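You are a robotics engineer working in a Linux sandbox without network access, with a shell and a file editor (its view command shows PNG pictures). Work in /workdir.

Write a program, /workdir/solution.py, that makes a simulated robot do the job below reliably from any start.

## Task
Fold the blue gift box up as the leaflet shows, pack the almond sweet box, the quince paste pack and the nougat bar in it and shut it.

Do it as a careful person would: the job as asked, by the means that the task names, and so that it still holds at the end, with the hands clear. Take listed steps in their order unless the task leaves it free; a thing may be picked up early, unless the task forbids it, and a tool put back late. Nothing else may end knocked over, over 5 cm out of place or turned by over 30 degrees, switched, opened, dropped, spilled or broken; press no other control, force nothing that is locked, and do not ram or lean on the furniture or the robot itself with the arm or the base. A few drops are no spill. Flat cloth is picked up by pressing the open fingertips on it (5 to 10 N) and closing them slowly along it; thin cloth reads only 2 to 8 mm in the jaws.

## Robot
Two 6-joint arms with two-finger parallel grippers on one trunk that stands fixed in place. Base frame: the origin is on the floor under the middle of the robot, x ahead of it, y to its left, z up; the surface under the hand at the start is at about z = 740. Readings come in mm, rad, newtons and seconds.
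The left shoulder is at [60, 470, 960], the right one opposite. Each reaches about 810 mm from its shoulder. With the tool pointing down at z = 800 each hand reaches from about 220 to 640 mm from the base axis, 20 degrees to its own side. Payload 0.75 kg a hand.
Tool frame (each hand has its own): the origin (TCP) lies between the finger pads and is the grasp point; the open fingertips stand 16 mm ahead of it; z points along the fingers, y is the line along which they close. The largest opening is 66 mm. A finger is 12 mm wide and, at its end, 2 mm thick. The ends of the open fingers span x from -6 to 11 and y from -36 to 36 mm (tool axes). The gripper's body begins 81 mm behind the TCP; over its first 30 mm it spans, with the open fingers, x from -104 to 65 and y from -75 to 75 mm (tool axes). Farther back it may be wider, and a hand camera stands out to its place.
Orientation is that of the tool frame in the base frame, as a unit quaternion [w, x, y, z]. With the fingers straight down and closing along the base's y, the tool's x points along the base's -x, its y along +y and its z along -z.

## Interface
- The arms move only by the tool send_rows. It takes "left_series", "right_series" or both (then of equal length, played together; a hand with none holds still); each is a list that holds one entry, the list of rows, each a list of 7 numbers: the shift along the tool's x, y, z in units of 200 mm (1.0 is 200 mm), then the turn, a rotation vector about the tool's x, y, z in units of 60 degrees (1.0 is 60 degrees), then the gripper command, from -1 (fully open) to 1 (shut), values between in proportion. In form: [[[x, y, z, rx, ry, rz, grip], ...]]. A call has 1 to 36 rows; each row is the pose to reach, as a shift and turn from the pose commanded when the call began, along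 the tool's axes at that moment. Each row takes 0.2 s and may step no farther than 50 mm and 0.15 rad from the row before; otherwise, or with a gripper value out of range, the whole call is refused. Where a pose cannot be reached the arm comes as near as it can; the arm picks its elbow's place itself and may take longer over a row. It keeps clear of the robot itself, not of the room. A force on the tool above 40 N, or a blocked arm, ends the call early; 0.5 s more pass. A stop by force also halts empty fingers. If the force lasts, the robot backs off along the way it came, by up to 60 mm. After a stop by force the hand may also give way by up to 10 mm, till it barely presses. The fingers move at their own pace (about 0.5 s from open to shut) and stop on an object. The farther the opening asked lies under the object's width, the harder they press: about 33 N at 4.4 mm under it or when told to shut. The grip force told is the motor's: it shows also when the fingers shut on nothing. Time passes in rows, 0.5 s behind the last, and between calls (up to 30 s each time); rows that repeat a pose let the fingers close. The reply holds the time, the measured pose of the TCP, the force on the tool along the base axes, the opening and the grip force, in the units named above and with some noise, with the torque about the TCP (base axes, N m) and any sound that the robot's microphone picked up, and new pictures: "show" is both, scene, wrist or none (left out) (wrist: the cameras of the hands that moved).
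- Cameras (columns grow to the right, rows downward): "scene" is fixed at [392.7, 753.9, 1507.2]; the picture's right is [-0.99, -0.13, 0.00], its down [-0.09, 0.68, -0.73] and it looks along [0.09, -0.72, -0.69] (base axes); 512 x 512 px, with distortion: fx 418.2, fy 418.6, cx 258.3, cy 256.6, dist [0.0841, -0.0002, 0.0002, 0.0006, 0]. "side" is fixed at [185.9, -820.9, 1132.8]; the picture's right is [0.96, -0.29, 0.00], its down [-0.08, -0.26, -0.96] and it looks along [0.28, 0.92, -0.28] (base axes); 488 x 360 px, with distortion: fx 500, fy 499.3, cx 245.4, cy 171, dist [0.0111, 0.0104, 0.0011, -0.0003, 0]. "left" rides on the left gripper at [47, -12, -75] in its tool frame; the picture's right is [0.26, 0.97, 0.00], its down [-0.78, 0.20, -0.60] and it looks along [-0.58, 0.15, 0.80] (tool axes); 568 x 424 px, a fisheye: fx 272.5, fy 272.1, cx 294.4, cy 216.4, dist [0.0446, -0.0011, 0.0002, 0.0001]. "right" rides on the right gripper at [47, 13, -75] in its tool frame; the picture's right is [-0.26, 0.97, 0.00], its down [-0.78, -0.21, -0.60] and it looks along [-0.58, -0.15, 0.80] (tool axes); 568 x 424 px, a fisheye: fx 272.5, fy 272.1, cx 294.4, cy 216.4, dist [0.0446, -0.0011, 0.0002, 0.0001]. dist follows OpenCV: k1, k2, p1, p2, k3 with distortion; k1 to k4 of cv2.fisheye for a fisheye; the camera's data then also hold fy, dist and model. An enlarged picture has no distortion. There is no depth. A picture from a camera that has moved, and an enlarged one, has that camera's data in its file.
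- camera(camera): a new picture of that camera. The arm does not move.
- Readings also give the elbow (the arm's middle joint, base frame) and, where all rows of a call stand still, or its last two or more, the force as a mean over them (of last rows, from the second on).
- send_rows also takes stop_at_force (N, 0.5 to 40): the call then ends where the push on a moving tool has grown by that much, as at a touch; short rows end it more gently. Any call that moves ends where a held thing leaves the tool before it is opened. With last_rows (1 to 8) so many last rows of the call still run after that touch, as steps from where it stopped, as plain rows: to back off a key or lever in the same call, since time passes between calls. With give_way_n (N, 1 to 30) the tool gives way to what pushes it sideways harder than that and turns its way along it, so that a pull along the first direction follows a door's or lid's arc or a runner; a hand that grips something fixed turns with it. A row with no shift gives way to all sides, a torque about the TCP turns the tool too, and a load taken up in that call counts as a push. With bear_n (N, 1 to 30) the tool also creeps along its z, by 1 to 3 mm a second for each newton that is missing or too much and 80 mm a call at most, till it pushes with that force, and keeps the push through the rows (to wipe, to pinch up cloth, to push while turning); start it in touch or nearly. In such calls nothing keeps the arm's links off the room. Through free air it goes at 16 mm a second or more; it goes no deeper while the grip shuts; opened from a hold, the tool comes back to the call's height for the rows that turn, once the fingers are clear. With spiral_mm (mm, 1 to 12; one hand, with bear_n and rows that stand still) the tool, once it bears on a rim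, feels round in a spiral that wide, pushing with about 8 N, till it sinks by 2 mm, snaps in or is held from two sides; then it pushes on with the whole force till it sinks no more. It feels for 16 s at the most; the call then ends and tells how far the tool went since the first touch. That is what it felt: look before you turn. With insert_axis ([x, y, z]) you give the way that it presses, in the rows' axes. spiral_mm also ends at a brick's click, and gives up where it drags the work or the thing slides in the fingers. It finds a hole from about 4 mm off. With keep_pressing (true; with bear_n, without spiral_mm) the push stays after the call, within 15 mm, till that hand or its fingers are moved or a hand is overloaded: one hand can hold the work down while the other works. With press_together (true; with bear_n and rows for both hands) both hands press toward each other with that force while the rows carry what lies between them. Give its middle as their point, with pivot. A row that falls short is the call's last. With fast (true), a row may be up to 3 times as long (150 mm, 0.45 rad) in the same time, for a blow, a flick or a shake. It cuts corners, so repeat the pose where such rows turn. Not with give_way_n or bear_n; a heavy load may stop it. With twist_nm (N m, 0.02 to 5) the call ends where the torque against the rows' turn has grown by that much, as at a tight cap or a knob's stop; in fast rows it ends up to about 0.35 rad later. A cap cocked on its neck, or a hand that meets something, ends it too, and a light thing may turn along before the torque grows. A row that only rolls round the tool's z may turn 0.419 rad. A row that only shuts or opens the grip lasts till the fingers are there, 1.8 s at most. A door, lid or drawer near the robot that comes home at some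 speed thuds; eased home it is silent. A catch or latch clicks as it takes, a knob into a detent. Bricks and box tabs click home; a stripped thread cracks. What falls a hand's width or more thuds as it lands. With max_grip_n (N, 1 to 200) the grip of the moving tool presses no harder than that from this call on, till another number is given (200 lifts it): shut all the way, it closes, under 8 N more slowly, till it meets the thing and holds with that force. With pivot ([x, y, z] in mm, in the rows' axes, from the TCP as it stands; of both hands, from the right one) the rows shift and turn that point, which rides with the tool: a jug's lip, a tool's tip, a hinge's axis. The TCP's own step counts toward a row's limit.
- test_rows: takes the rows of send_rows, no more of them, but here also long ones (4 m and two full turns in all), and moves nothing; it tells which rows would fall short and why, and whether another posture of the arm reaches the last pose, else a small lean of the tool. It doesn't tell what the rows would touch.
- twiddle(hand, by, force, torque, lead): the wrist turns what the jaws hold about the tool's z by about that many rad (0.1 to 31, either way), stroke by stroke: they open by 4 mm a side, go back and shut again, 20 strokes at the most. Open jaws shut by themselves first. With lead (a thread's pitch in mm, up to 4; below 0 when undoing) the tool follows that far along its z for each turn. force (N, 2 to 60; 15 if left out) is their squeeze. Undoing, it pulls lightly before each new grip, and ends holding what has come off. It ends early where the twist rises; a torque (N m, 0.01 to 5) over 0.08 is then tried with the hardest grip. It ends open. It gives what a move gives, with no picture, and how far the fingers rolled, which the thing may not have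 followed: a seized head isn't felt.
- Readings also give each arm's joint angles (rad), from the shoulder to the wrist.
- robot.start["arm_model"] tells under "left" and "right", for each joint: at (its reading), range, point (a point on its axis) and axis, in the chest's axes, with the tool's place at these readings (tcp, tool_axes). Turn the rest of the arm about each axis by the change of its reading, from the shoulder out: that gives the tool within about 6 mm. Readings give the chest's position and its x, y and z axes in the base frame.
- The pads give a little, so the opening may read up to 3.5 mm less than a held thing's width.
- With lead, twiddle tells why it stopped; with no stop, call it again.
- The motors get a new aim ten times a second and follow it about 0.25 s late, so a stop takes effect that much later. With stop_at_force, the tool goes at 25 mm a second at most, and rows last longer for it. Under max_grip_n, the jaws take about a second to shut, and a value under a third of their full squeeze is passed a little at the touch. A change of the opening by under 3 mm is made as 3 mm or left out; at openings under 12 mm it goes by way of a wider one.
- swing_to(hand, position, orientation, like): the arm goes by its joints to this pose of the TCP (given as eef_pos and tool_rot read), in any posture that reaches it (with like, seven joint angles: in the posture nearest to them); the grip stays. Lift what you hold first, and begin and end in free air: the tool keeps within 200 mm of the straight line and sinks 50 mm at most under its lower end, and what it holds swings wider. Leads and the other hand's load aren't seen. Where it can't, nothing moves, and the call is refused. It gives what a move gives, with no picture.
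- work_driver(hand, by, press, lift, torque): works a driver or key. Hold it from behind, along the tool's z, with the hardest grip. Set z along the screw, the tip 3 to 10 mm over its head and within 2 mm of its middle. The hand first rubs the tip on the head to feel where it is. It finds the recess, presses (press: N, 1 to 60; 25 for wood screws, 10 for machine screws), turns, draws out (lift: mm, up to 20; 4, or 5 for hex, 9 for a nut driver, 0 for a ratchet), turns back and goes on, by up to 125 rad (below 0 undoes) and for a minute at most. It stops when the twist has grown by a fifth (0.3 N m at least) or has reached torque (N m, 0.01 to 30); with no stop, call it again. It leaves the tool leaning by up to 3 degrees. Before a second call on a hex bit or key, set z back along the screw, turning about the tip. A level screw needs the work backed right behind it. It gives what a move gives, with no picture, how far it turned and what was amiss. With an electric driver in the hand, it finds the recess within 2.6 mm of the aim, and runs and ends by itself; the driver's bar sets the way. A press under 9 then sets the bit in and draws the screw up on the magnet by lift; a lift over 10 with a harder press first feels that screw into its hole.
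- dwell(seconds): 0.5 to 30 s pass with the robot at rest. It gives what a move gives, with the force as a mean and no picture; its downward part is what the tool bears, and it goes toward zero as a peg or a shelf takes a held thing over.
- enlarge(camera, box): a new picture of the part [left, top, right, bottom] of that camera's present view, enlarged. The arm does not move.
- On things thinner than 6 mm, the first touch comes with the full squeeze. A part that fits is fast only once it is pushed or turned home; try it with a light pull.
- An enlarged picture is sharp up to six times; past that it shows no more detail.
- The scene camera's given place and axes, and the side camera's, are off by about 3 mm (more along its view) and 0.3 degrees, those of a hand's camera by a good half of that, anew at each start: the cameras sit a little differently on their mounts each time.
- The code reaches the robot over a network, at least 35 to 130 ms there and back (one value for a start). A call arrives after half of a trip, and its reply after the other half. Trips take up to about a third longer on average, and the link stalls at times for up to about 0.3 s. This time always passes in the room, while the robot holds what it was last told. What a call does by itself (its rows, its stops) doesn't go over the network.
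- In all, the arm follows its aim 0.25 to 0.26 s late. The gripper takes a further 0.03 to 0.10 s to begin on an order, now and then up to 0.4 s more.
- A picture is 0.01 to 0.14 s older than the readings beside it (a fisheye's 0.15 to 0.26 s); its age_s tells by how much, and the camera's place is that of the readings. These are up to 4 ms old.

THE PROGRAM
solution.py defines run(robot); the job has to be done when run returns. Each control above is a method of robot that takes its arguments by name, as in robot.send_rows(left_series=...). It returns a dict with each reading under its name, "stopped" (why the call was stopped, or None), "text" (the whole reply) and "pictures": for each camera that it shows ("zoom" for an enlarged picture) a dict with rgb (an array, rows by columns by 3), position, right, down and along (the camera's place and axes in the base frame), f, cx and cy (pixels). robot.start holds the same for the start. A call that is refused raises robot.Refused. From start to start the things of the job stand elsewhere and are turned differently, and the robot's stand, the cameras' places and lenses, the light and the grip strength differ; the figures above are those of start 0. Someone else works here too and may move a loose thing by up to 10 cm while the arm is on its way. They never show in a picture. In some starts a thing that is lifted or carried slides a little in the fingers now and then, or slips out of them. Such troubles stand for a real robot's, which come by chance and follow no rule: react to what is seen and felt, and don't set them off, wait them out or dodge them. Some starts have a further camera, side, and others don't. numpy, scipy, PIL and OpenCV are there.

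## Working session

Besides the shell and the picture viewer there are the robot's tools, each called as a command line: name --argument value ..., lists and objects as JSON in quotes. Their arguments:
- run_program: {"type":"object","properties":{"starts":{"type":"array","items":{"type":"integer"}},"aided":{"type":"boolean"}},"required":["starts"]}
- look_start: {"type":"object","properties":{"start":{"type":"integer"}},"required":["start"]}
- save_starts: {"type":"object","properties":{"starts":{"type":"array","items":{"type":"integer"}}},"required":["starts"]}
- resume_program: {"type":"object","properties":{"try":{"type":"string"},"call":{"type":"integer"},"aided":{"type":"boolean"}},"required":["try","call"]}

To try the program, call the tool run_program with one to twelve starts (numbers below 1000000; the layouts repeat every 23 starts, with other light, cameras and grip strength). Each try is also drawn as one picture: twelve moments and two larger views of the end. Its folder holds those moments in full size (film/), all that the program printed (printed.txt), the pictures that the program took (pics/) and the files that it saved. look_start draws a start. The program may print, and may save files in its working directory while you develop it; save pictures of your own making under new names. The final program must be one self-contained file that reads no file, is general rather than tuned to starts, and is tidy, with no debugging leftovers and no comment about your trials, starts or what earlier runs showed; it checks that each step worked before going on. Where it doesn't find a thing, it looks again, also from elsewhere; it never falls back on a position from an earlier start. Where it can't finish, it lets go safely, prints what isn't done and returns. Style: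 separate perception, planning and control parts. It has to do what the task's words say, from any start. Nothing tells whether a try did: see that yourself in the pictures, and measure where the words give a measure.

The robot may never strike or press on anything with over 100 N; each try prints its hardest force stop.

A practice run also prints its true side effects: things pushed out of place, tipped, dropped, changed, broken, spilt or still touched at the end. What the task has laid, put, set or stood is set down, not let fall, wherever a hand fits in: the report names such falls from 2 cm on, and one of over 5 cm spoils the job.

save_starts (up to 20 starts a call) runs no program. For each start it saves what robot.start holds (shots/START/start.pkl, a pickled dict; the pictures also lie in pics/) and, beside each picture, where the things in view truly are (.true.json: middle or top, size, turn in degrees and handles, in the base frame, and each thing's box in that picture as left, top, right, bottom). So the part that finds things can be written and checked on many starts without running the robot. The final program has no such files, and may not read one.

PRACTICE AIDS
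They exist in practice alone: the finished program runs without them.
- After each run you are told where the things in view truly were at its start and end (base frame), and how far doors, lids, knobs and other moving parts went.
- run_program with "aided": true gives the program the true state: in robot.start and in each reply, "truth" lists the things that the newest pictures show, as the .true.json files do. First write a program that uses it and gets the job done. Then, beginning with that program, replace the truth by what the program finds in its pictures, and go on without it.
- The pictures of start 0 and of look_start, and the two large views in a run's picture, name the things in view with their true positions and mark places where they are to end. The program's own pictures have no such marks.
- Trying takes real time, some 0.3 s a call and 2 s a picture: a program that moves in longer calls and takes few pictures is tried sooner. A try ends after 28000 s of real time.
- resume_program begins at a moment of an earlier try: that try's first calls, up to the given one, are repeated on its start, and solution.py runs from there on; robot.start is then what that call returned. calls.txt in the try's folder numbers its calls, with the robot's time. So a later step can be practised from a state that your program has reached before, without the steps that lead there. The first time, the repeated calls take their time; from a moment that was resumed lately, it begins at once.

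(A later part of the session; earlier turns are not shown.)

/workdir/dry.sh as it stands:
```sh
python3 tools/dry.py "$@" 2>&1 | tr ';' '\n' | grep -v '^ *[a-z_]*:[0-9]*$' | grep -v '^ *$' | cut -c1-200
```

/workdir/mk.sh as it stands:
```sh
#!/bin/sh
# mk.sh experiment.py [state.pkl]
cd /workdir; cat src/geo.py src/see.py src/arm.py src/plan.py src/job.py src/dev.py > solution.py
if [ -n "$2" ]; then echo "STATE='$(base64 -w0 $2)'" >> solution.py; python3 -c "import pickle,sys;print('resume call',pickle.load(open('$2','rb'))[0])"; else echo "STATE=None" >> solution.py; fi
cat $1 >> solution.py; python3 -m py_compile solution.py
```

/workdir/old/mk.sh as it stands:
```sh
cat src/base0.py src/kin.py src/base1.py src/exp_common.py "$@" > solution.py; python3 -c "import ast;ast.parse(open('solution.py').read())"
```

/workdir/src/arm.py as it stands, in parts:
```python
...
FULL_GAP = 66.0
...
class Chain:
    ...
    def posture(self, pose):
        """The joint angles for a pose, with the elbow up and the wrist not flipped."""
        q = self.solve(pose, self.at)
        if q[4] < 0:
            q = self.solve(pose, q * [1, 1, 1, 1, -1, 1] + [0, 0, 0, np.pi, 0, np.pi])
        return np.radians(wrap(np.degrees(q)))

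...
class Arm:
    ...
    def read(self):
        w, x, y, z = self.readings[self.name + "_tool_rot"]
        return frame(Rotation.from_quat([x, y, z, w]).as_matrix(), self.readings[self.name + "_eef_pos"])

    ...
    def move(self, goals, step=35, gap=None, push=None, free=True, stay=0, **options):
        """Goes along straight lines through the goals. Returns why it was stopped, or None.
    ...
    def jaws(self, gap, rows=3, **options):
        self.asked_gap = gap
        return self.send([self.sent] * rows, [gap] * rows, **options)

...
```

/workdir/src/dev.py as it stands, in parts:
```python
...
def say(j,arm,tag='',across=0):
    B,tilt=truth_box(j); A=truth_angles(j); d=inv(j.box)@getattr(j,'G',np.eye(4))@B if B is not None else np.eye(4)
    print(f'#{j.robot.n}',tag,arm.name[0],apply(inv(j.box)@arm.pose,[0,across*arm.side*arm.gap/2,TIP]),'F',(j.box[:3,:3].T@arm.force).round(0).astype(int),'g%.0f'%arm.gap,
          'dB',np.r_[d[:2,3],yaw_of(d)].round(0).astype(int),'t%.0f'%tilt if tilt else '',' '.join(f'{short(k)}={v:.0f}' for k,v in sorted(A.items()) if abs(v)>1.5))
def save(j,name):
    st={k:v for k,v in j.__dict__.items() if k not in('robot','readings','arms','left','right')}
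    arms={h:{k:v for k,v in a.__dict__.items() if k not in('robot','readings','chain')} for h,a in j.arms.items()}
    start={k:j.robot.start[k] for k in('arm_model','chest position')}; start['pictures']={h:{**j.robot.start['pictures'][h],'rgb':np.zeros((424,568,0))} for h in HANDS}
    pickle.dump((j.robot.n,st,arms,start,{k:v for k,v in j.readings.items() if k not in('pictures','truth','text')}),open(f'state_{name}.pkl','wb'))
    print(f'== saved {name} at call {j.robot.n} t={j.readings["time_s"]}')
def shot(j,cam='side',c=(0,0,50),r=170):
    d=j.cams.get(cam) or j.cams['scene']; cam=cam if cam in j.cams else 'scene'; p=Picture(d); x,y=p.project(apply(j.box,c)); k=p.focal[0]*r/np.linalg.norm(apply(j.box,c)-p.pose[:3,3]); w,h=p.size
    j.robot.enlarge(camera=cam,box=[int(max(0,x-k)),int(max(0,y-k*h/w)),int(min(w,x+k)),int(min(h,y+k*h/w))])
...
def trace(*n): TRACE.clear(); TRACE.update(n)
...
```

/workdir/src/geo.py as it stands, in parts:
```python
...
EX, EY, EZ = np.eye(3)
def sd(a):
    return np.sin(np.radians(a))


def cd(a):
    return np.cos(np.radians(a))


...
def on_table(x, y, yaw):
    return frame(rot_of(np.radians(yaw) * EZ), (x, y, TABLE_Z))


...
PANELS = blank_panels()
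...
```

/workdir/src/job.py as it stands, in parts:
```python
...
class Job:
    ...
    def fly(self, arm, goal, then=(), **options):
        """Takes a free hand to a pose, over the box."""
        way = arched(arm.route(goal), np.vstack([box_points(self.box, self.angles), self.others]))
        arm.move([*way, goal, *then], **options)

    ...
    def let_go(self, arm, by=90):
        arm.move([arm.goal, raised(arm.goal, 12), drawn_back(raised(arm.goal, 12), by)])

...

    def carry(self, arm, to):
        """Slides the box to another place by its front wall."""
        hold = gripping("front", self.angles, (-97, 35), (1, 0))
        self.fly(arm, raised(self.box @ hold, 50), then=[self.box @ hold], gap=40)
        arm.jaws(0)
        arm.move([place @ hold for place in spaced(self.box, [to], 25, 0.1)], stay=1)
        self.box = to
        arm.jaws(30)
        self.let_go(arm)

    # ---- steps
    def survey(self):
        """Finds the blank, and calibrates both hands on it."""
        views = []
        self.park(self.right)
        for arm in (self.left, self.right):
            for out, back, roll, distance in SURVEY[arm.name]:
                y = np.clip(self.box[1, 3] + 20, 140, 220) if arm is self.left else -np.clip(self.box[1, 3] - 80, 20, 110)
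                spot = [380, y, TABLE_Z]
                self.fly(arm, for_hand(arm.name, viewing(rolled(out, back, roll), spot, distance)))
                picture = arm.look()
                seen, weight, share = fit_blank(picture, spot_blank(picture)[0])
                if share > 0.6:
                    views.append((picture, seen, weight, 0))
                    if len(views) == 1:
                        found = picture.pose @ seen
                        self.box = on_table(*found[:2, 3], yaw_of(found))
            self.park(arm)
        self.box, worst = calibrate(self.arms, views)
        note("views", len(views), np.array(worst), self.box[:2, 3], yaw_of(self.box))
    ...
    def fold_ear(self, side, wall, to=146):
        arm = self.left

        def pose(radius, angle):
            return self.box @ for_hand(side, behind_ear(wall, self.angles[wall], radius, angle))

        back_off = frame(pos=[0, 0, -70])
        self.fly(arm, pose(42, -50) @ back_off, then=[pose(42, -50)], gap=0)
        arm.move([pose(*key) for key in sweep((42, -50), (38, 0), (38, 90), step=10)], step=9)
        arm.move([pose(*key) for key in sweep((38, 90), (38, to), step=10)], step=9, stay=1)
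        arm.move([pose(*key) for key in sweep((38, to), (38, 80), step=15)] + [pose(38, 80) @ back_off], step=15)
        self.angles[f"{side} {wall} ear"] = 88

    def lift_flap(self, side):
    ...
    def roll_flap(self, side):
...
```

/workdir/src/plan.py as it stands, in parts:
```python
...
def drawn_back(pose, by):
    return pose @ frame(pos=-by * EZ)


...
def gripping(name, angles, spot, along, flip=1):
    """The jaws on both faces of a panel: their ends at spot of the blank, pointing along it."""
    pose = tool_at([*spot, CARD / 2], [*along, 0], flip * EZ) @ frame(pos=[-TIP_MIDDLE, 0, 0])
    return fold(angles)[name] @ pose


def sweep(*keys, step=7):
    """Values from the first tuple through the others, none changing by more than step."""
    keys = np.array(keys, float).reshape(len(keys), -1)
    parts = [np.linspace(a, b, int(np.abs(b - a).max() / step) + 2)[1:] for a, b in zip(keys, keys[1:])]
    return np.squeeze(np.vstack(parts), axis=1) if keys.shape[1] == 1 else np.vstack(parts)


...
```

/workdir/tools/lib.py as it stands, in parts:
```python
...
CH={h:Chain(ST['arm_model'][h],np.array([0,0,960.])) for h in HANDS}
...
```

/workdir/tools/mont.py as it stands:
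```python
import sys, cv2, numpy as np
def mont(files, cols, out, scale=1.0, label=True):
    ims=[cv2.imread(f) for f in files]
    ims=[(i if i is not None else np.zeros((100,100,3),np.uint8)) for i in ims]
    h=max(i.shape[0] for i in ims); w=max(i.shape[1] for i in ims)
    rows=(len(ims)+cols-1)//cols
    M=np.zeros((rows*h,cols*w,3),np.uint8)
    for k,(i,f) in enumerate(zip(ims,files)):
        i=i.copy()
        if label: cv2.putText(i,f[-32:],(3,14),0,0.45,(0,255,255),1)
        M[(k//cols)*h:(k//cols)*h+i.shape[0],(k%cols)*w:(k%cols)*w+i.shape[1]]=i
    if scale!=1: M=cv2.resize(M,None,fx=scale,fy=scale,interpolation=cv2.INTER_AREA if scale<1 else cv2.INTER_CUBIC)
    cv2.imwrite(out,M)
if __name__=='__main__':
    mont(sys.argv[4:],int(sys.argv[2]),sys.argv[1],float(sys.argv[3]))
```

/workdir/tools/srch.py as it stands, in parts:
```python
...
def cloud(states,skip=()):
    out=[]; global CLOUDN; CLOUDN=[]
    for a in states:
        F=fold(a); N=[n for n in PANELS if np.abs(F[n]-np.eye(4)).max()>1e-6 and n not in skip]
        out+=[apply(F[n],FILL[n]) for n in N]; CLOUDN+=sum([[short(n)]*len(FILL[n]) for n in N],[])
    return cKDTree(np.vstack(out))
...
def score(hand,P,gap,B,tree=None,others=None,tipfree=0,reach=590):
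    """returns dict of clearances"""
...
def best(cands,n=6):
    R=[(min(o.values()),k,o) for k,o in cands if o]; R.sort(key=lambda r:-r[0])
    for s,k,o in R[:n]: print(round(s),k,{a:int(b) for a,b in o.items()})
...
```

resume_program --try "033_start0" --call 96 --aided true

```text
start 0: the program ran to its end; ended at 370 s after 79 calls; force stops 1, the hardest at 44 N; side effects: sweet box front is still touched; picture: runs/035_start0/film.png
truly, at the start (base frame, mm): blue gift box middle [377.0, 130.0, 741.0], turned -90.0 degrees; almond sweet box middle [588.0, -241.0, 761.0], turned -126.0 degrees; blue gift box inside top [381.0, 130.0, 743.0], turned -90.0 degrees; quince paste pack middle [520.0, -186.0, 761.0], turned -135.0 degrees; nougat bar middle [457.0, -137.0, 762.0], turned -125.0 degrees; blue gift box front wall middle [289.0, 129.0, 741.0], turned to 0.0 degrees (shut 90.0, open 0.0); blue gift box left front ear middle [289.0, 239.0, 741.0], turned to -0.0 degrees (shut 90.0, open 0.0); blue gift box left outer wall middle [376.0, 250.0, 741.0], turned to -0.0 degrees (shut 90.0, open 0.0); blue gift box right front ear middle [291.0, 19.0, 741.0], turned to -0.0 degrees (shut 90.0, open 0.0); blue gift box back wall middle [465.0, 131.0, 741.0], turned to -0.0 degrees (shut 90.0, open 0.0); blue gift box right outer wall middle [378.0, 10.0, 741.0], turned to -0.0 degrees (shut 90.0, open 0.0); blue gift box left wall top middle [375.0, 285.0, 741.0], turned to 0.0 degrees (shut 90.0, open 0.0); blue gift box left back ear middle [462.0, 241.0, 741.0], turned to 0.0 degrees (shut 90.0, open 0.0); blue gift box right wall top middle [378.0, -25.0, 741.0], turned to 0.0 degrees (shut 90.0, open 0.0); blue gift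 box right back ear middle [464.0, 21.0, 741.0], turned to 0.0 degrees (shut 90.0, open 0.0); blue gift box left inner wall middle [375.0, 319.0, 741.0], turned to 0.0 degrees (shut 90.0, open 0.0)
truly, at the end (base frame, mm): blue gift box middle [382.0, 130.0, 741.0], turned 49.0 degrees; almond sweet box middle [588.0, -241.0, 761.0], turned -126.0 degrees; blue gift box inside top [379.0, 133.0, 743.0], turned 49.0 degrees; quince paste pack middle [520.0, -186.0, 761.0], turned -135.0 degrees; nougat bar middle [457.0, -137.0, 762.0], turned -125.0 degrees; blue gift box back wall middle [328.0, 178.0, 769.0], turned to 60.6 degrees (shut 90.0, open 0.0); blue gift box front wall middle [430.0, 88.0, 772.0], turned to 75.1 degrees (shut 90.0, open 0.0); blue gift box right inner wall middle [485.0, 248.0, 779.0], turned to 86.1 degrees (shut 90.0, open 0.0); blue gift box right back ear middle [403.0, 257.0, 770.0], turned to 8.6 degrees (shut 90.0, open 0.0); blue gift box right wall top middle [484.0, 246.0, 748.0], turned to 1.5 degrees (shut 90.0, open 0.0); blue gift box right outer wall middle [461.0, 220.0, 744.0], turned to 5.2 degrees (shut 90.0, open 0.0); blue gift box right front ear middle [507.0, 165.0, 769.0], turned to -16.8 degrees (shut 90.0, open 0.0); blue gift box left back ear middle [255.0, 95.0, 768.0], turned to -0.9 degrees (shut 90.0, open 0.0); blue gift box left outer wall middle [303.0, 40.0, 742.0], turned to 0.0 degrees (shut 90.0, open 0.0); blue gift box lid middle [283.0, 217.0, 829.0], turned to -23.9 degrees (shut 90.0, open 0.0); blue gift box right lid wing middle [349.0, 292.0, 830.0], turned to 0.8 degrees (shut 90.0, open 0.0)
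truly, parts that move: blue gift box front wall turns from 90 (shut) to 0 (open) degrees: 0 at the start, 0 to 148.5 on the way, 75.1 at the end; blue gift box left front ear turns from 90 (shut) to 0 (open) degrees: -0 at the start, -28.7 to 0.1 on the way, -16.5 at the end; blue gift box left outer wall turns from 90 (shut) to 0 (open) degrees: -0 at the start, -0.2 to 2.9 on the way, 0 at the end; blue gift box right front ear turns from 90 (shut) to 0 (open) degrees: -0 at the start, -28.7 to -0 on the way, -16.8 at the end; blue gift box back wall turns from 90 (shut) to 0 (open) degrees: -0 at the start, -0.1 to 141.2 on the way, 60.6 at the end; blue gift box right outer wall turns from 90 (shut) to 0 (open) degrees: -0 at the start, -11.3 to 13.3 on the way, 5.2 at the end; blue gift box left wall top turns from 90 (shut) to 0 (open) degrees: 0 at the start, -1.6 to 1.2 on the way, 1 at the end; blue gift box left back ear turns from 90 (shut) to 0 (open) degrees: 0 at the start, -6.7 to 0.5 on the way, -0.9 at the end
   83.4] F [-3 -2 -3] g0 dB [-52  49 -19]  back=69 front=78 LFE=-14 lid=-23 RBE=12 RI=23
#153 fold_ear:8 l [-23.7 -87.4  32.1] F [-5 -1 -4] g0 dB [-52  52 -19]  back=69 front=78 LFE=-14 RBE=13 RI=21
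#154 fold_ear:9 l [-39.9 -58.3  29.1] F [ 4 -2  1] g0 dB [-56  57 -22]  back=84 front=78 LFE=-15 lid=-23 RBE=28 RI=21
#155 fold_ear:10 l [ -25.7 -139.1   81.3] F [ 0  1 -3] g0 dB [-57  56 -23]  back=69 front=77 LFE=-15 lid=-23 RBE=13 RI=21
== saved ears at call 156 t=335.9
#160 lift_flap:11 l [  -8.6 -178.    29. ] F [-9 -5 -4] g66 dB [ 1 -1  0]  back=69 front=77 LFE=-15 RBE=13 RFE=-17 RI=21
#161 lift_flap:13 l [  -3.8 -148.1   95.4] F [-8 -7 -4] g66 dB [ 2 -1  1] t2 back=51 front=77 LFE=-15 LO=2 RBE=19 RFE=-17 RI=49 RO=13 RR=11
#162 lift_flap:13 l [ -7.5 -28.2 103.7] F [-7 -1 -2] g50 dB [1 1 0]  back=49 front=76 LFE=-14 lid=-23 RBE=11 RFE=-17 RO=2
#163 lift_flap:15 l [  -9.7 -193.    95.1] F [8 6 0] g66 dB [1 1 0]  back=49 front=75 LFE=-14 lid=-23 RFE=-17 RI=28 RO=2 RR=-2
== saved lifted at call 163 t=354.3
   ! 164 left hand out of reach, approached as far as the arm can: row 6 (row 6: joint 2 at its end (1 is at the shoulder); short by 5.0 mm and 0.035 rad)
#164 through:2 l [  -9.4 -212.3   72.9] F [-2 -2  1] g66 dB [1 1 0]  back=49 front=75 LFE=-14 lid=-23 RFE=-17 RI=28 RO=2 RR=-2
   ! 165 left hand out of reach, approached as far as the arm can: row 1 (row 1: joint 2 at its end (1 is at the shoulder); short by 14.0 mm and 0.105 rad)
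#165 through:2 l [  -7.6 -210.1   70.6] F [8 6 3] g66 dB [1 1 0]  back=49 front=75 LFE=-14 lid=-23 RFE=-17 RI=28 RO=2 RR=-2
#166 through:2 l [  -7.6 -127.1   63. ] F [-4 -7  8] g52 dB [12 30 -5]  back=63 front=74 LFE=-17 lid=-35 RBE=11 RFE=-17 RI=66 RR=2
#167 through:2 l [ -7.  -61.2  53.1] F [-2  1  6] g49 dB [12 38 -7]  back=61 front=74 LFE=-17 lid=-25 RBE=11 RFE=-17 RI=119 RR=7
#168 through:2 l [ -2.8 -74.4  23.9] F [1 1 4] g40 dB [11 34 -7]  back=61 front=74 LFE=-17 lid=-24 RBE=9 RFE=-17 RI=141 RR=7
#169 through:2 l [ -7.5 -75.9  20.9] F [6 2 6] g25 dB [12 41 -9]  back=61 front=74 LFE=-17 lid=-24 RBE=8 RFE=-17 RI=144 RR=6
#170 through:2 l [-10.9 -80.   25.9] F [ 9  5 16] g18 dB [ 3 38 -6]  back=61 front=75 LFE=-17 lid=-24 RBE=8 RFE=-17 RI=144
#171 roll_flap:14 l [-11.1 -80.   25.7] F [ 1  3 20] g18 dB [ 3 39 -6]  back=61 front=75 LFE=-17 lid=-24 RBE=8 RFE=-17 RI=145
== saved pinched at call 172 t=366.8
#173 open l [ -6.3 -85.5  15.3] F [-1  1  8] g30 dB [ 3 32 -4]  back=61 front=75 LFE=-16 lid=-24 RBE=7 RFE=-17 RI=152 RR=4
```

```bash
cd /workdir && head -42 runs/035_start0/printed.txt | cut -c1-190; ls runs/035_start0/pics runs/035_start0
```

```text
#111 front r [-559.2   51.8  281.2] F [ 0  0 -2] g66 dB [0 0 0]  front=78 RFE=-17 tuck=23
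== saved front at call 117 t=230.8
#128 swing_lid:4 l [ 99.8  -5.7 136.4] F [ 6  2 10] g2 dB [4 0 1]  back=99 front=77 LFE=-17 lid=-43 tuck=7
#131 swing_lid:4 l [ 15.7  -5.3 134.4] F [4 0 9] g2 dB [2 2 1]  back=135 front=77 LFE=-17 lid=-46 RFE=-17 tuck=8
#132 swing_lid:4 l [ -7.7  -6.5 127.4] F [ 4  0 22] g2 dB [2 2 1]  back=141 front=77 LBE=-7 LFE=-17 lid=-39 RBE=-7 RFE=-17 tuck=2
#133 swing_lid:4 l [ 51.    1.2 151.5] F [-6 -5 -1] g2 dB [ 8  9 -1]  back=103 front=77 LFE=-17 lid=-14 RFE=-17 tuck=8
#134 swing_lid:4 l [ 29.8   1.4 147. ] F [5 4 1] g2 dB [22 10 -1] t1 back=113 front=77 LFE=-17 lid=-9 RFE=-17 tuck=8
#135 swing_lid:4 l [ 90.2  -0.5 150.1] F [-5 -5 -1] g2 dB [12  7 -1]  back=92 front=77 lid=-18 RFE=-17 tuck=8
#137 back l [115.5  -0.9 242.8] F [ 0  0 -4] g30 dB [10  8 -1]  back=70 front=77 lid=-20 RFE=-17 tuck=12
== saved walls at call 137 t=285.2
#142 carried l [-86.9  33.7 141.7] F [ 0  1 -3] g30 dB [-1 -3  0]  back=68 front=77 LFE=-17 LI=22 lid=-20 RFE=-17
== saved carried at call 144 t=300.8
#149 fold_ear:8 l [  29.9 -119.2   33.5] F [ 12 -16   6] g0 dB [-6 -8 -3] t3 front=79 LBE=-3 LFE=-15 LI=22 LO=3 RBE=30 RI=23 RO=-11 RR=6
   stop 150 stopped in row 3 (right hand): the force on the tool passed its limit at 44 N (the reading
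#150 fold_ear:9 l [  28.  -102.7   38.4] F [5 1 1] g0 dB [-40  10 -16] t1 back=86 front=78 LFE=-14 LI=22 RBE=12
#151 fold_ear:10 l [   9.2 -146.    83.4] F [-3 -2 -3] g0 dB [-52  49 -19]  back=69 front=78 LFE=-14 lid=-23 RBE=12 RI=23
#153 fold_ear:8 l [-23.7 -87.4  32.1] F [-5 -1 -4] g0 dB [-52  52 -19]  back=69 front=78 LFE=-14 RBE=13 RI=21
#154 fold_ear:9 l [-39.9 -58.3  29.1] F [ 4 -2  1] g0 dB [-56  57 -22]  back=84 front=78 LFE=-15 lid=-23 RBE=28 RI=21
#155 fold_ear:10 l [ -25.7 -139.1   81.3] F [ 0  1 -3] g0 dB [-57  56 -23]  back=69 front=77 LFE=-15 lid=-23 RBE=13 RI=21
== saved ears at call 156 t=335.9
#160 lift_flap:11 l [  -8.6 -178.    29. ] F [-9 -5 -4] g66 dB [ 1 -1  0]  back=69 front=77 LFE=-15 RBE=13 RFE=-17 RI=21
#161 lift_flap:13 l [  -3.8 -148.1   95.4] F [-8 -7 -4] g66 dB [ 2 -1  1] t2 back=51 front=77 LFE=-15 LO=2 RBE=19 RFE=-17 RI=49 RO=13 RR=11
#162 lift_flap:13 l [ -7.5 -28.2 103.7] F [-7 -1 -2] g50 dB [1 1 0]  back=49 front=76 LFE=-14 lid=-23 RBE=11 RFE=-17 RO=2
#163 lift_flap:15 l [  -9.7 -193.    95.1] F [8 6 0] g66 dB [1 1 0]  back=49 front=75 LFE=-14 lid=-23 RFE=-17 RI=28 RO=2 RR=-2
== saved lifted at call 163 t=354.3
   ! 164 left hand out of reach, approached as far as the arm can: row 6 (row 6: joint 2 at its end (1 is at the shoulder); short by 5.0 mm and 0.035 rad)
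#164 through:2 l [  -9.4 -212.3   72.9] F [-2 -2  1] g66 dB [1 1 0]  back=49 front=75 LFE=-14 lid=-23 RFE=-17 RI=28 RO=2 RR=-2
   ! 165 left hand out of reach, approached as far as the arm can: row 1 (row 1: joint 2 at its end (1 is at the shoulder); short by 14.0 mm and 0.105 rad)
#165 through:2 l [  -7.6 -210.1   70.6] F [8 6 3] g66 dB [1 1 0]  back=49 front=75 LFE=-14 lid=-23 RFE=-17 RI=28 RO=2 RR=-2
#166 through:2 l [  -7.6 -127.1   63. ] F [-4 -7  8] g52 dB [12 30 -5]  back=63 front=74 LFE=-17 lid=-35 RBE=11 RFE=-17 RI=66 RR=2
#167 through:2 l [ -7.  -61.2  53.1] F [-2  1  6] g49 dB [12 38 -7]  back=61 front=74 LFE=-17 lid=-25 RBE=11 RFE=-17 RI=119 RR=7
#168 through:2 l [ -2.8 -74.4  23.9] F [1 1 4] g40 dB [11 34 -7]  back=61 front=74 LFE=-17 lid=-24 RBE=9 RFE=-17 RI=141 RR=7
#169 through:2 l [ -7.5 -75.9  20.9] F [6 2 6] g25 dB [12 41 -9]  back=61 front=74 LFE=-17 lid=-24 RBE=8 RFE=-17 RI=144 RR=6
#170 through:2 l [-10.9 -80.   25.9] F [ 9  5 16] g18 dB [ 3 38 -6]  back=61 front=75 LFE=-17 lid=-24 RBE=8 RFE=-17 RI=144
#171 roll_flap:14 l [-11.1 -80.   25.7] F [ 1  3 20] g18 dB [ 3 39 -6]  back=61 front=75 LFE=-17 lid=-24 RBE=8 RFE=-17 RI=145
== saved pinched at call 172 t=366.8
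#173 open l [ -6.3 -85.5  15.3] F [-1  1  8] g30 dB [ 3 32 -4]  back=61 front=75 LFE=-16 lid=-24 RBE=7 RFE=-17 RI=152 RR=4
runs/035_start0:
calls.txt
film
film.png
pics
printed.txt
solution.py
state_carried.pkl
state_ears.pkl
state_front.pkl
state_lifted.pkl
state_pinched.pkl
state_walls.pkl

runs/035_start0/pics:
181_zoom.json
181_zoom.png
195_zoom.json
195_zoom.png
212_zoom.json
212_zoom.png
216_zoom.json
216_zoom.png
```

View /workdir/runs/035_start0/film.png

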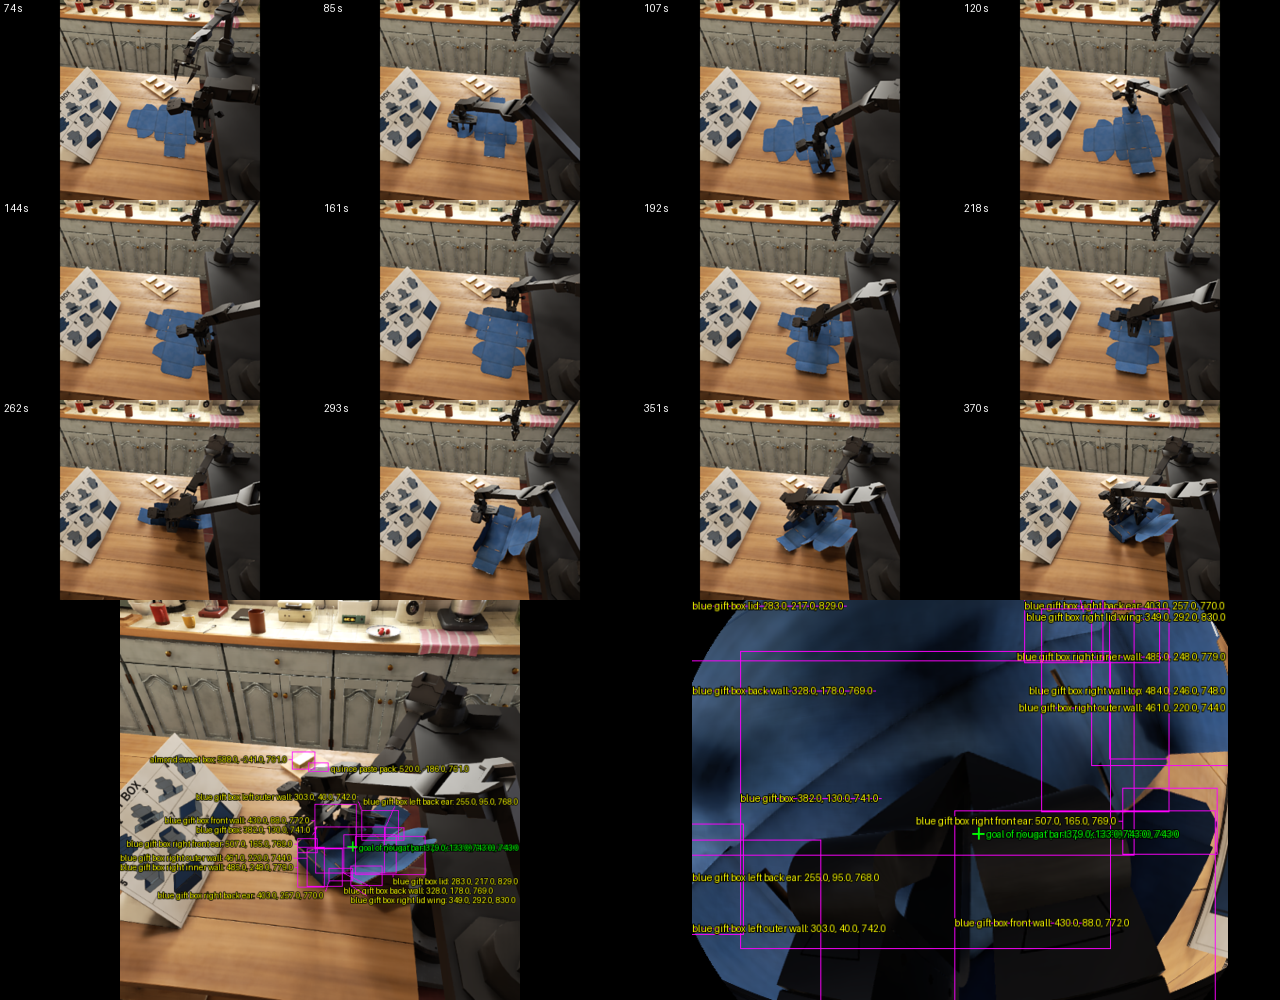

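```bash
cd /workdir
cat > /tmp/s1.py <<'E'
exec(open('/workdir/tools/srch.py').read())
base={'front':78,'left inner':20,'right inner':20,'left front ear':-15,'right front ear':-15,'tuck':12}
import sys
for x0,y0,yaw in ((385,225,165),(385,225,178))[int(sys.argv[1]):][:1]:
  B=on_table(x0,y0,yaw)
  def cand():
    for back,slope in ((86,48),(70,50)):
      A={**base,'back':back,'lid':slope-back}; tree=cloud([A])
      for dirn in (25,35,45,55):
        d=np.array([cd(dirn),sd(dirn)])
        far=max((p[3]@d).max() for n,p in PANELS.items() if n in('tuck','left wing'))
        for v in (35,55):
          u=(far-72-v*d[1])/d[0]
          if u>222: continue
          for flip in (1,-1):
            P=gripping('lid',A,(u,v),-d,flip)
            o=score('right',P,56,B,tree,None,tipfree=86,reach=590)
            yield (back,dirn,round(u),v,flip,np.degrees(CH['right'].posture(B@P)).round().astype(int).tolist()),o
  print(x0,y0,yaw); best(cand(),10)
E
python3 /tmp/s1.py 0 & python3 /tmp/s1.py 1 > /tmp/o2; wait; cat /tmp/o2
```

```text
385 225 165
-15 (86, 35, 199, 55, 1, [85, 60, 42, -52, 54, -161]) {'table': 115, 'plat': -15, 'box:rail': 23, 'jl': 19, 'j5': 87}
-15 (86, 35, 199, 55, -1, [85, 62, 39, -51, 55, 17]) {'table': 120, 'plat': -15, 'box:rail': 18, 'jl': 16, 'j5': 89}
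-15 (86, 45, 209, 35, 1, [84, 58, 49, -61, 41, -153]) {'table': 107, 'plat': -15, 'box:rail': 17, 'jl': 24, 'j5': 62}
-15 (86, 45, 209, 35, -1, [84, 59, 47, -59, 42, 25]) {'table': 118, 'plat': -15, 'box:rail': 15, 'jl': 22, 'j5': 64}
-15 (86, 45, 189, 55, 1, [83, 54, 60, -69, 37, -143]) {'table': 93, 'plat': -15, 'box:cam': 23, 'jl': 32, 'j5': 54}
-15 (86, 45, 189, 55, -1, [83, 54, 58, -67, 38, 35]) {'table': 104, 'plat': -15, 'box:rail': 26, 'jl': 31, 'j5': 55}
-15 (86, 55, 216, 35, 1, [83, 53, 62, -83, 29, -131]) {'table': 91, 'plat': -15, 'box:rail': 27, 'jl': 34, 'j5': 38}
-15 (86, 55, 216, 35, -1, [83, 53, 61, -81, 30, 47]) {'table': 113, 'plat': -15, 'box:cam': 24, 'jl': 33, 'j5': 39}
-15 (86, 55, 187, 55, 1, [81, 51, 71, -96, 28, -117]) {'table': 70, 'plat': -15, 'box:rail': 15, 'jl': 38, 'j5': 35}
-15 (86, 55, 187, 55, -1, [81, 51, 70, -94, 28, 61]) {'table': 92, 'plat': -15, 'box:rail': 21, 'jl': 37, 'j5': 36}
385 225 178
2 (86, 55, 187, 55, 1, [75, 44, 84, -141, 17, -81]) {'table': 70, 'plat': 1, 'box:rail': 15, 'jl': 51, 'j5': 13}
-3 (86, 55, 187, 55, -1, [75, 44, 84, -138, 16, 96]) {'table': 92, 'plat': -3, 'box:rail': 21, 'jl': 51, 'j5': 12}
-7 (86, 45, 189, 55, 1, [77, 45, 78, -88, 20, -132]) {'table': 93, 'plat': -6, 'box:cam': 23, 'jl': 50, 'j5': 19}
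-12 (86, 45, 189, 55, -1, [78, 45, 77, -85, 20, 45]) {'table': 104, 'plat': -11, 'box:rail': 26, 'jl': 49, 'j5': 19}
-13 (70, 55, 187, 55, 1, [76, 44, 85, -139, 17, -80]) {'table': 67, 'plat': -13, 'box:rail': 15, 'jl': 52, 'j5': 13}
-15 (86, 25, 216, 35, -1, [84, 59, 40, -44, 56, 3]) {'table': 140, 'plat': -15, 'box:rail': 15, 'jl': 22, 'j5': 92}
-15 (86, 25, 207, 55, 1, [83, 52, 55, -48, 49, -171]) {'table': 129, 'plat': -15, 'box:rail': 18, 'jl': 8, 'j5': 78}
-15 (86, 25, 207, 55, -1, [83, 53, 52, -47, 51, 8]) {'table': 133, 'plat': -15, 'box:rail': 16, 'jl': 34, 'j5': 81}
-15 (86, 35, 213, 35, 1, [82, 50, 61, -54, 37, -165]) {'table': 126, 'plat': -15, 'box:rail': 15, 'jl': 20, 'j5': 53}
-15 (86, 35, 213, 35, -1, [82, 50, 59, -53, 38, 14]) {'table': 131, 'plat': -15, 'box:rail': 15, 'jl': 39, 'j5': 55}
```

```bash
cd /workdir && sed -i 's/((385,225,165),(385,225,178))/((385,225,185),(385,225,198))/; s/((86,48),(70,50))/((86,48),(86,58),(70,50))/; s/(25,35,45,55)/(25,35,45)/' /tmp/s1.py; python3 /tmp/s1.py 0 & python3 /tmp/s1.py 1 > /tmp/o2; wait; cat /tmp/o2
```

```text
385 225 185
19 (86, 35, 199, 55, -1, [74, 42, 71, -29, 25, -10]) {'table': 146, 'plat': 18, 'box:rail': 18, 'jl': 55, 'j5': 29}
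16 (86, 25, 207, 55, -1, [77, 47, 59, -28, 43, -10]) {'table': 160, 'plat': 18, 'box:rail': 16, 'jl': 46, 'j5': 65}
16 (86, 25, 216, 35, -1, [78, 51, 49, -27, 48, -12]) {'table': 168, 'plat': 18, 'box:rail': 15, 'jl': 38, 'j5': 76}
15 (86, 35, 213, 35, -1, [76, 45, 64, -26, 29, -12]) {'table': 158, 'plat': 17, 'box:rail': 15, 'jl': 50, 'j5': 38}
14 (86, 25, 216, 35, 1, [77, 50, 51, -27, 47, 168]) {'table': 164, 'plat': 18, 'box:rail': 15, 'jl': 13, 'j5': 73}
13 (86, 35, 213, 35, 1, [75, 44, 65, -27, 28, 169]) {'table': 148, 'plat': 18, 'box:rail': 15, 'jl': 12, 'j5': 36}
10 (86, 25, 207, 55, 1, [76, 46, 61, -29, 42, 170]) {'table': 156, 'plat': 18, 'box:rail': 18, 'jl': 9, 'j5': 63}
9 (86, 35, 199, 55, 1, [74, 42, 72, -29, 24, 171]) {'table': 136, 'plat': 19, 'box:rail': 23, 'jl': 8, 'j5': 27}
4 (86, 45, 209, 35, -1, [73, 42, 73, -23, 12, -16]) {'table': 144, 'plat': 18, 'box:rail': 15, 'jl': 55, 'j5': 4}
3 (86, 45, 189, 55, -1, [74, 42, 83, -104, 11, 59]) {'table': 104, 'plat': 3, 'box:rail': 26, 'jl': 56, 'j5': 2}
385 225 198
18 (86, 25, 207, 55, 1, [71, 40, 71, -14, 30, 145]) {'table': 156, 'plat': 40, 'box:rail': 18, 'jl': 59, 'j5': 40}
16 (86, 25, 207, 55, -1, [71, 40, 70, -15, 31, -34]) {'table': 160, 'plat': 39, 'box:rail': 16, 'jl': 59, 'j5': 42}
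16 (86, 35, 199, 55, -1, [68, 39, 77, 7, 18, -57]) {'table': 146, 'plat': 45, 'box:rail': 18, 'jl': 62, 'j5': 15}
16 (86, 25, 216, 35, -1, [73, 43, 64, -15, 35, -33]) {'table': 168, 'plat': 34, 'box:rail': 15, 'jl': 54, 'j5': 50}
16 (86, 25, 216, 35, 1, [72, 42, 66, -15, 34, 147]) {'table': 164, 'plat': 36, 'box:rail': 15, 'jl': 55, 'j5': 48}
15 (86, 35, 213, 35, 1, [69, 40, 74, 3, 20, 128]) {'table': 148, 'plat': 39, 'box:rail': 15, 'jl': 60, 'j5': 20}
15 (86, 35, 213, 35, -1, [70, 40, 73, 2, 21, -50]) {'table': 158, 'plat': 37, 'box:rail': 15, 'jl': 60, 'j5': 22}
15 (86, 35, 199, 55, 1, [67, 39, 78, 9, 17, 121]) {'table': 136, 'plat': 47, 'box:rail': 23, 'jl': 62, 'j5': 14}
10 (86, 25, 207, 55, -1, [75, 39, 79, -46, 23, -6]) {'table': 133, 'plat': 9, 'box:rail': 16, 'jl': 62, 'j5': 25}
9 (86, 45, 189, 55, 1, [63, 40, 82, 67, 15, 62]) {'table': 102, 'plat': 57, 'box:cam': 23, 'jl': 59, 'j5': 9}
```

```bash
cd /workdir && python3 - <<'E'
s=open('src/job.py').read()
s=s.replace('''    def carry(self, arm, to):
        """Slides the box to another place by its front wall."""''','''    def carry(self, arm, to, keep=False):
        """Slides the box to another place by its front wall."""''')
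s=s.replace('''        self.box = to
        arm.jaws(30)
        self.let_go(arm)
''','''        self.box = to
        if not keep:
            self.release(arm)

    def release(self, arm, by=70):
        arm.jaws(30)
        arm.move(drawn_back(arm.goal, by))

    def hold_lid(self):
        """The right hand stands the back wall upright by the lid, and presses it to the table."""
        arm = self.right

        def pose(back, lid):
            return self.box @ gripping("lid", {"back": back, "lid": lid}, (212, 42), (-cd(25), -sd(25)), -1)

        now = pose(self.angles["back"], self.angles["lid"])
        self.fly(arm, drawn_back(now, 110), then=[now], gap=FULL_GAP)
        arm.jaws(0)
        way = sweep((self.angles["back"], self.angles["lid"]), (86, -38), step=4)
        arm.move([pose(*key) for key in way], push=-2 * EZ)
        arm.move(pose(86, -38), push=-13 * EZ)
        self.angles.update(back=86, lid=-38)
''')
s=s.replace('''        self.fly(arm, pose(42, -50) @ back_off, then=[pose(42, -50)], gap=0)
        arm.move([pose(*key) for key in sweep((42, -50), (38, 0), (38, 90), step=10)], step=9)''','''        start = self.angles.get(f"{side} {wall} ear", 0) - 28
        self.fly(arm, pose(42, start) @ back_off, then=[pose(42, start)], gap=0)
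        arm.move([pose(*key) for key in sweep((42, start), (38, 0), (38, 45), step=10)], step=9)
        arm.move([pose(*key) for key in sweep((38, 45), (38, 90), step=10)], step=9)''')
open('src/job.py','w').write(s)
E
cat > x/e15.py <<'E'
def experiment(j):
    L,R=j.left,j.right
    trace('hold_lid','fold_ear','lift_flap','through','roll_flap')
    j.carry(L,on_table(385,225,190),keep=True); say(j,L,'carried')
    j.hold_lid(); j.release(L); say(j,L,'held'); shot(j); save(j,'held')
    j.fold_ear('right','back'); j.fold_ear('right','front'); shot(j); save(j,'ears')
    j.lift_flap('right'); save(j,'lifted')
    j.roll_flap('right'); shot(j); save(j,'pinched')
    L.jaws(30); say(j,L,'open'); j.let_go(L); shot(j)
E
sh mk.sh x/e15.py runs/035_start0/state_walls.pkl && BOARD=-20 sh dry.sh
```

```text
resume call 137
   DRY ['carry:5', 'experiment:3'] left hous/tuck 1 | left rail/RW 7
carried
    DRY ['fly:3', 'hold_lid:8'] right f+/plat 19 | right rail/plat 4
   DRY ['jaws:2', 'hold_lid:9'] right rail/plat 4
   DRY ['hold_lid:11', 'experiment:4'] right rail/plat 0 | right rail/tuck 9
    DRY ['hold_lid:12', 'experiment:4'] right rail/plat 7
 held
 == saved held at call 148 t=22.599999999999966
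    DRY ['fold_ear:11', 'experiment:5'] left rail/RFE 7
    DRY ['fold_ear:12', 'experiment:5'] left rail/RFE 3
 == saved ears at call 160 t=53.100000000000165
 == saved lifted at call 168 t=73.3000000000004
    DRY ['through:2', 'roll_flap:8'] left rail/RI 6
    DRY ['through:2', 'roll_flap:9'] left rail/RI 2
    DRY ['through:2', 'roll_flap:13'] left rail/RI 6
    DRY ['roll_flap:14', 'experiment:7'] left rail/RI 9
 == saved pinched at call 177 t=89.10000000000056
   DRY ['jaws:2', 'experiment:8'] left rail/RI 9
open
    DRY ['let_go:1', 'experiment:8'] left rail/RI 6
time 91.70000000000059
```

```bash
cd /workdir && sed -i 's/on_table(385,225,190)/on_table(412,225,195)/' x/e15.py && sh mk.sh x/e15.py runs/035_start0/state_walls.pkl && BOARD=-20 sh dry.sh
```

```text
resume call 137
   DRY ['carry:5', 'experiment:3'] left rail/RW 9
carried
    DRY ['hold_lid:11', 'experiment:4'] right rail/tuck 9
 held
 == saved held at call 148 t=22.399999999999967
    DRY ['fold_ear:11', 'experiment:5'] left rail/RFE 6 | left rail/RW 10
    DRY ['fold_ear:12', 'experiment:5'] left rail/RFE 2
 == saved ears at call 160 t=52.70000000000016
 == saved lifted at call 168 t=72.90000000000039
    DRY ['through:2', 'roll_flap:8'] left rail/RI 7
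    DRY ['through:2', 'roll_flap:9'] left rail/RI 1
    DRY ['through:2', 'roll_flap:13'] left rail/RI 7
    DRY ['roll_flap:14', 'experiment:7'] left rail/RI 9
 == saved pinched at call 177 t=88.70000000000056
   DRY ['jaws:2', 'experiment:8'] left rail/RI 9
open
    DRY ['let_go:1', 'experiment:8'] left rail/RI 7
time 91.30000000000058
```

resume_program --try "035_start0" --call 137 --aided true

```text
start 0: the program ran to its end; ended at 387 s after 42 calls; force stops 3, the hardest at 51 N; side effects: sweet box lid is still touched; picture: runs/036_start0/film.png
truly, at the start (base frame, mm): blue gift box middle [377.0, 130.0, 741.0], turned -90.0 degrees; almond sweet box middle [588.0, -241.0, 761.0], turned -126.0 degrees; blue gift box inside top [381.0, 130.0, 743.0], turned -90.0 degrees; quince paste pack middle [520.0, -186.0, 761.0], turned -135.0 degrees; nougat bar middle [457.0, -137.0, 762.0], turned -125.0 degrees; blue gift box front wall middle [289.0, 129.0, 741.0], turned to 0.0 degrees (shut 90.0, open 0.0); blue gift box left front ear middle [289.0, 239.0, 741.0], turned to -0.0 degrees (shut 90.0, open 0.0); blue gift box left outer wall middle [376.0, 250.0, 741.0], turned to -0.0 degrees (shut 90.0, open 0.0); blue gift box right front ear middle [291.0, 19.0, 741.0], turned to -0.0 degrees (shut 90.0, open 0.0); blue gift box back wall middle [465.0, 131.0, 741.0], turned to -0.0 degrees (shut 90.0, open 0.0); blue gift box right outer wall middle [378.0, 10.0, 741.0], turned to -0.0 degrees (shut 90.0, open 0.0); blue gift box left wall top middle [375.0, 285.0, 741.0], turned to 0.0 degrees (shut 90.0, open 0.0); blue gift box left back ear middle [462.0, 241.0, 741.0], turned to 0.0 degrees (shut 90.0, open 0.0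); blue gift box right wall top middle [378.0, -25.0, 741.0], turned to 0.0 degrees (shut 90.0, open 0.0); blue gift box right back ear middle [464.0, 21.0, 741.0], turned to 0.0 degrees (shut 90.0, open 0.0); blue gift box left inner wall middle [375.0, 319.0, 741.0], turned to 0.0 degrees (shut 90.0, open 0.0)
truly, at the end (base frame, mm): blue gift box middle [447.0, 219.0, 743.0], turned 103.0 degrees; almond sweet box middle [588.0, -241.0, 761.0], turned -126.0 degrees; blue gift box inside top [443.0, 219.0, 745.0], turned 103.0 degrees; quince paste pack middle [520.0, -186.0, 761.0], turned -135.0 degrees; nougat bar middle [457.0, -137.0, 762.0], turned -125.0 degrees; blue gift box tuck flap middle [271.0, 179.0, 898.0], turned to 10.1 degrees (shut 90.0, open 0.0); blue gift box lid middle [322.0, 190.0, 835.0], turned to -9.5 degrees (shut 90.0, open 0.0); blue gift box left lid wing middle [344.0, 93.0, 835.0], turned to 0.0 degrees (shut 90.0, open 0.0); blue gift box right inner wall middle [418.0, 333.0, 825.0], turned to 65.4 degrees (shut 90.0, open 0.0); blue gift box right lid wing middle [299.0, 288.0, 835.0], turned to 0.1 degrees (shut 90.0, open 0.0); blue gift box right wall top middle [416.0, 346.0, 795.0], turned to 1.5 degrees (shut 90.0, open 0.0); blue gift box back wall middle [375.0, 203.0, 768.0], turned to 58.5 degrees (shut 90.0, open 0.0); blue gift box right back ear middle [375.0, 296.0, 780.0], turned to 75.5 degrees (shut 90.0, open 0.0); blue gift box left back ear middle [400.0, 96.0, 767.0], turned to -0.9 degrees (shut 90.0, open 0.0); blue gift box right front ear middle [468.0, 320.0, 781.0], turned to 71.5 degrees (shut 90.0, open 0.0); blue gift box right outer wall middle [422.0, 325.0, 768.0], turned to 51.4 degrees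 (shut 90.0, open 0.0)
truly, parts that move: blue gift box front wall turns from 90 (shut) to 0 (open) degrees: 0 at the start, 0 to 148.5 on the way, 69.6 at the end; blue gift box left front ear turns from 90 (shut) to 0 (open) degrees: -0 at the start, -28.7 to 0.1 on the way, -16.9 at the end; blue gift box left outer wall turns from 90 (shut) to 0 (open) degrees: -0 at the start, -0 to 0.1 on the way, 0.1 at the end; blue gift box right front ear turns from 90 (shut) to 0 (open) degrees: -0 at the start, -28.7 to 139 on the way, 71.5 at the end; blue gift box back wall turns from 90 (shut) to 0 (open) degrees: -0 at the start, -0.1 to 141.2 on the way, 58.5 at the end; blue gift box right outer wall turns from 90 (shut) to 0 (open) degrees: -0 at the start, -0.3 to 94.4 on the way, 51.4 at the end; blue gift box left wall top turns from 90 (shut) to 0 (open) degrees: 0 at the start, -0.6 to 0 on the way, -0.5 at the end; blue gift box left back ear turns from 90 (shut) to 0 (open) degrees: 0 at the start, -6.7 to 0.5 on the way, -0.9 at the end
ld_ear:10 l [-20.9 -86.8  32.2] F [ 2 -2 -3] g0 dB [-4 -1 -1]  back=75 front=78 lid=-30 RBE=76 RFE=94 RI=23 tuck=10
#158 fold_ear:11 l [-37.5 -52.9  32.2] F [ 4 -2  3] g0 dB [-5  0 -1]  back=74 front=71 lid=-30 RBE=76 RFE=139 RI=23 tuck=10
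#159 fold_ear:12 l [ -25.6 -142.    79.3] F [-4  1 -4] g0 dB [-5  0 -1]  back=74 lid=-30 RBE=76 RFE=71 RI=23 tuck=10
== saved ears at call 160 t=341.4
#164 lift_flap:11 l [  -4.8 -179.3   27.3] F [-3 -1 -4] g66 dB [-5  0 -1]  back=74 lid=-30 RBE=76 RFE=71 RI=23 tuck=10
#165 lift_flap:13 l [  -7.5 -145.5   96.9] F [ 0 -1 -5] g66 dB [-22   6  -1] t18 back=73 lid=-10 RBE=76 RFE=71 RI=41 RO=18 RR=7 tuck=10
#166 lift_flap:13 l [-11.  -30.5 103.9] F [ 3 -3  3] g50 dB [-26   6  -1] t1 back=56 front=69 lid=-9 RBE=82 RFE=85 RI=65 RO=79 RR=13 tuck=10
#167 lift_flap:15 l [  -4.3 -190.3   98.5] F [0 0 2] g66 dB [-26   6  -1] t2 back=57 lid=-9 RBE=76 RFE=71 RI=32 RO=36 tuck=10
== saved lifted at call 167 t=361.7
#168 through:2 l [ -11.4 -208.6   50.6] F [2 2 3] g66 dB [-26   6  -1] t2 back=57 lid=-9 RBE=76 RFE=71 RI=32 RO=36 tuck=10
#169 through:2 l [ -6.7 -91.5  70.7] F [ 1 -1 -3] g66 dB [-26   6  -1]  back=54 front=69 lid=-8 RBE=83 RFE=85 RI=41 RO=79 RR=4 tuck=10
#170 through:2 l [ -8.8 -67.   66.1] F [ 4 -4  4] g52 dB [-26   6  -1]  back=54 front=69 lid=-8 RBE=96 RFE=98 RI=73 RO=93 RR=13 tuck=10
#171 through:2 l [ -9.6 -65.6  62.3] F [ 7 -8 19] g49 dB [-27   7  -1]  back=54 front=70 lid=-9 RBE=97 RFE=101 RI=88 RO=94 RR=13 tuck=10
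   stop 172 stopped in row 3 (left hand): the force on the tool passed its limit at 44 N (the readings
#172 through:2 l [ -9.7 -60.9  62.1] F [ 2 -3  6] g40 dB [-27   7  -1]  back=55 front=70 lid=-9 RBE=97 RFE=102 RI=89 RO=94 RR=12 tuck=10
   stop 173 stopped in row 5 (left hand): the force on the tool passed its limit at 51 N (the readings
#173 through:2 l [-12.2 -60.8  61.8] F [1 0 2] g38 dB [-29   9  -1]  back=55 front=70 lid=-9 RBE=94 RFE=97 RI=96 RO=93 RR=7 tuck=10
   stop 174 stopped in row 4 (left hand): the force on the tool passed its limit at 50 N (the readings
#174 through:2 l [-13.5 -65.4  62.4] F [ 1 -1  2] g31 dB [-29  10  -2]  back=55 front=70 lid=-9 RBE=90 RFE=90 RI=103 RO=90 RR=5 tuck=10
#175 roll_flap:14 l [-15.3 -67.8  62.4] F [ 0 -3  3] g22 dB [-31  13  -2]  back=57 front=70 lid=-10 RBE=90 RFE=90 RI=113 RO=90 RR=2 tuck=10
== saved pinched at call 176 t=383.8
#177 open l [-15.9 -67.4  63.1] F [0 0 1] g30 dB [-31  13  -2]  back=57 front=70 lid=-10 RBE=89 RFE=89 RI=105 RO=89 RR=6 tuck=10
```

```bash
cd /workdir && head -20 runs/036_start0/printed.txt | cut -c1-170; python3 tools/mont.py view/a.png 2 1 runs/036_start0/pics/*zoom.png
```

```text
#140 carried l [-65.4  33.1  40.8] F [-7  7 -3] g2 dB [ 1 -1  0] t1 back=67 front=76 LFE=-17 LI=22 lid=-20 RFE=-17
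#144 hold_lid:11 r [128.   36.4 131. ] F [6 8 4] g2 dB [-2 -3  0] t1 back=77 front=76 LFE=-17 lid=-28 RFE=-17 tuck=7
#145 hold_lid:12 r [129.8  37.5 127.3] F [ 1 -1  9] g2 dB [-2 -3  0] t2 back=78 front=76 LFE=-17 lid=-29 RFE=-17 tuck=10
#147 held l [-83.1  33.1 110.1] F [ 0  1 -3] g30 dB [-3 -3  0]  back=76 front=76 LFE=-17 lid=-30 RFE=-17 tuck=10
== saved held at call 148 t=309.6
#151 fold_ear:9 l [  32.3 -112.1   25.8] F [ 4 -1  2] g0 dB [-4 -3  0]  back=74 lid=-29 RBE=56 RFE=-17 RI=23 tuck=10
#152 fold_ear:10 l [ 17.9 -87.3  25. ] F [ 3 -2  2] g0 dB [-5 -3  0]  back=74 front=76 lid=-29 RBE=96 RFE=-17 RI=23 tuck=10
#153 fold_ear:11 l [ 34.3 -55.1  24.3] F [-5  1 -3] g0 dB [-5 -3  0]  back=74 front=76 lid=-29 RBE=148 RFE=-17 RI=23 tuck=10
#154 fold_ear:12 l [   1.6 -137.9   75.5] F [ 1  0 -3] g0 dB [-5 -3  0]  back=74 lid=-29 RBE=76 RFE=-17 RI=23 tuck=10
#156 fold_ear:9 l [ -36.4 -112.7   27.1] F [-6 -1 -4] g0 dB [-4 -1 -1] t5 back=80 front=92 lid=-30 RBE=76 RFE=46 RI=23 tuck=10
#157 fold_ear:10 l [-20.9 -86.8  32.2] F [ 2 -2 -3] g0 dB [-4 -1 -1]  back=75 front=78 lid=-30 RBE=76 RFE=94 RI=23 tuck=10
#158 fold_ear:11 l [-37.5 -52.9  32.2] F [ 4 -2  3] g0 dB [-5  0 -1]  back=74 front=71 lid=-30 RBE=76 RFE=139 RI=23 tuck=10
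#159 fold_ear:12 l [ -25.6 -142.    79.3] F [-4  1 -4] g0 dB [-5  0 -1]  back=74 lid=-30 RBE=76 RFE=71 RI=23 tuck=10
== saved ears at call 160 t=341.4
#164 lift_flap:11 l [  -4.8 -179.3   27.3] F [-3 -1 -4] g66 dB [-5  0 -1]  back=74 lid=-30 RBE=76 RFE=71 RI=23 tuck=10
#165 lift_flap:13 l [  -7.5 -145.5   96.9] F [ 0 -1 -5] g66 dB [-22   6  -1] t18 back=73 lid=-10 RBE=76 RFE=71 RI=41 RO=18 RR=7 tuck=10
#166 lift_flap:13 l [-11.  -30.5 103.9] F [ 3 -3  3] g50 dB [-26   6  -1] t1 back=56 front=69 lid=-9 RBE=82 RFE=85 RI=65 RO=79 RR=13 tuck=10
#167 lift_flap:15 l [  -4.3 -190.3   98.5] F [0 0 2] g66 dB [-26   6  -1] t2 back=57 lid=-9 RBE=76 RFE=71 RI=32 RO=36 tuck=10
== saved lifted at call 167 t=361.7
#168 through:2 l [ -11.4 -208.6   50.6] F [2 2 3] g66 dB [-26   6  -1] t2 back=57 lid=-9 RBE=76 RFE=71 RI=32 RO=36 tuck=10
```

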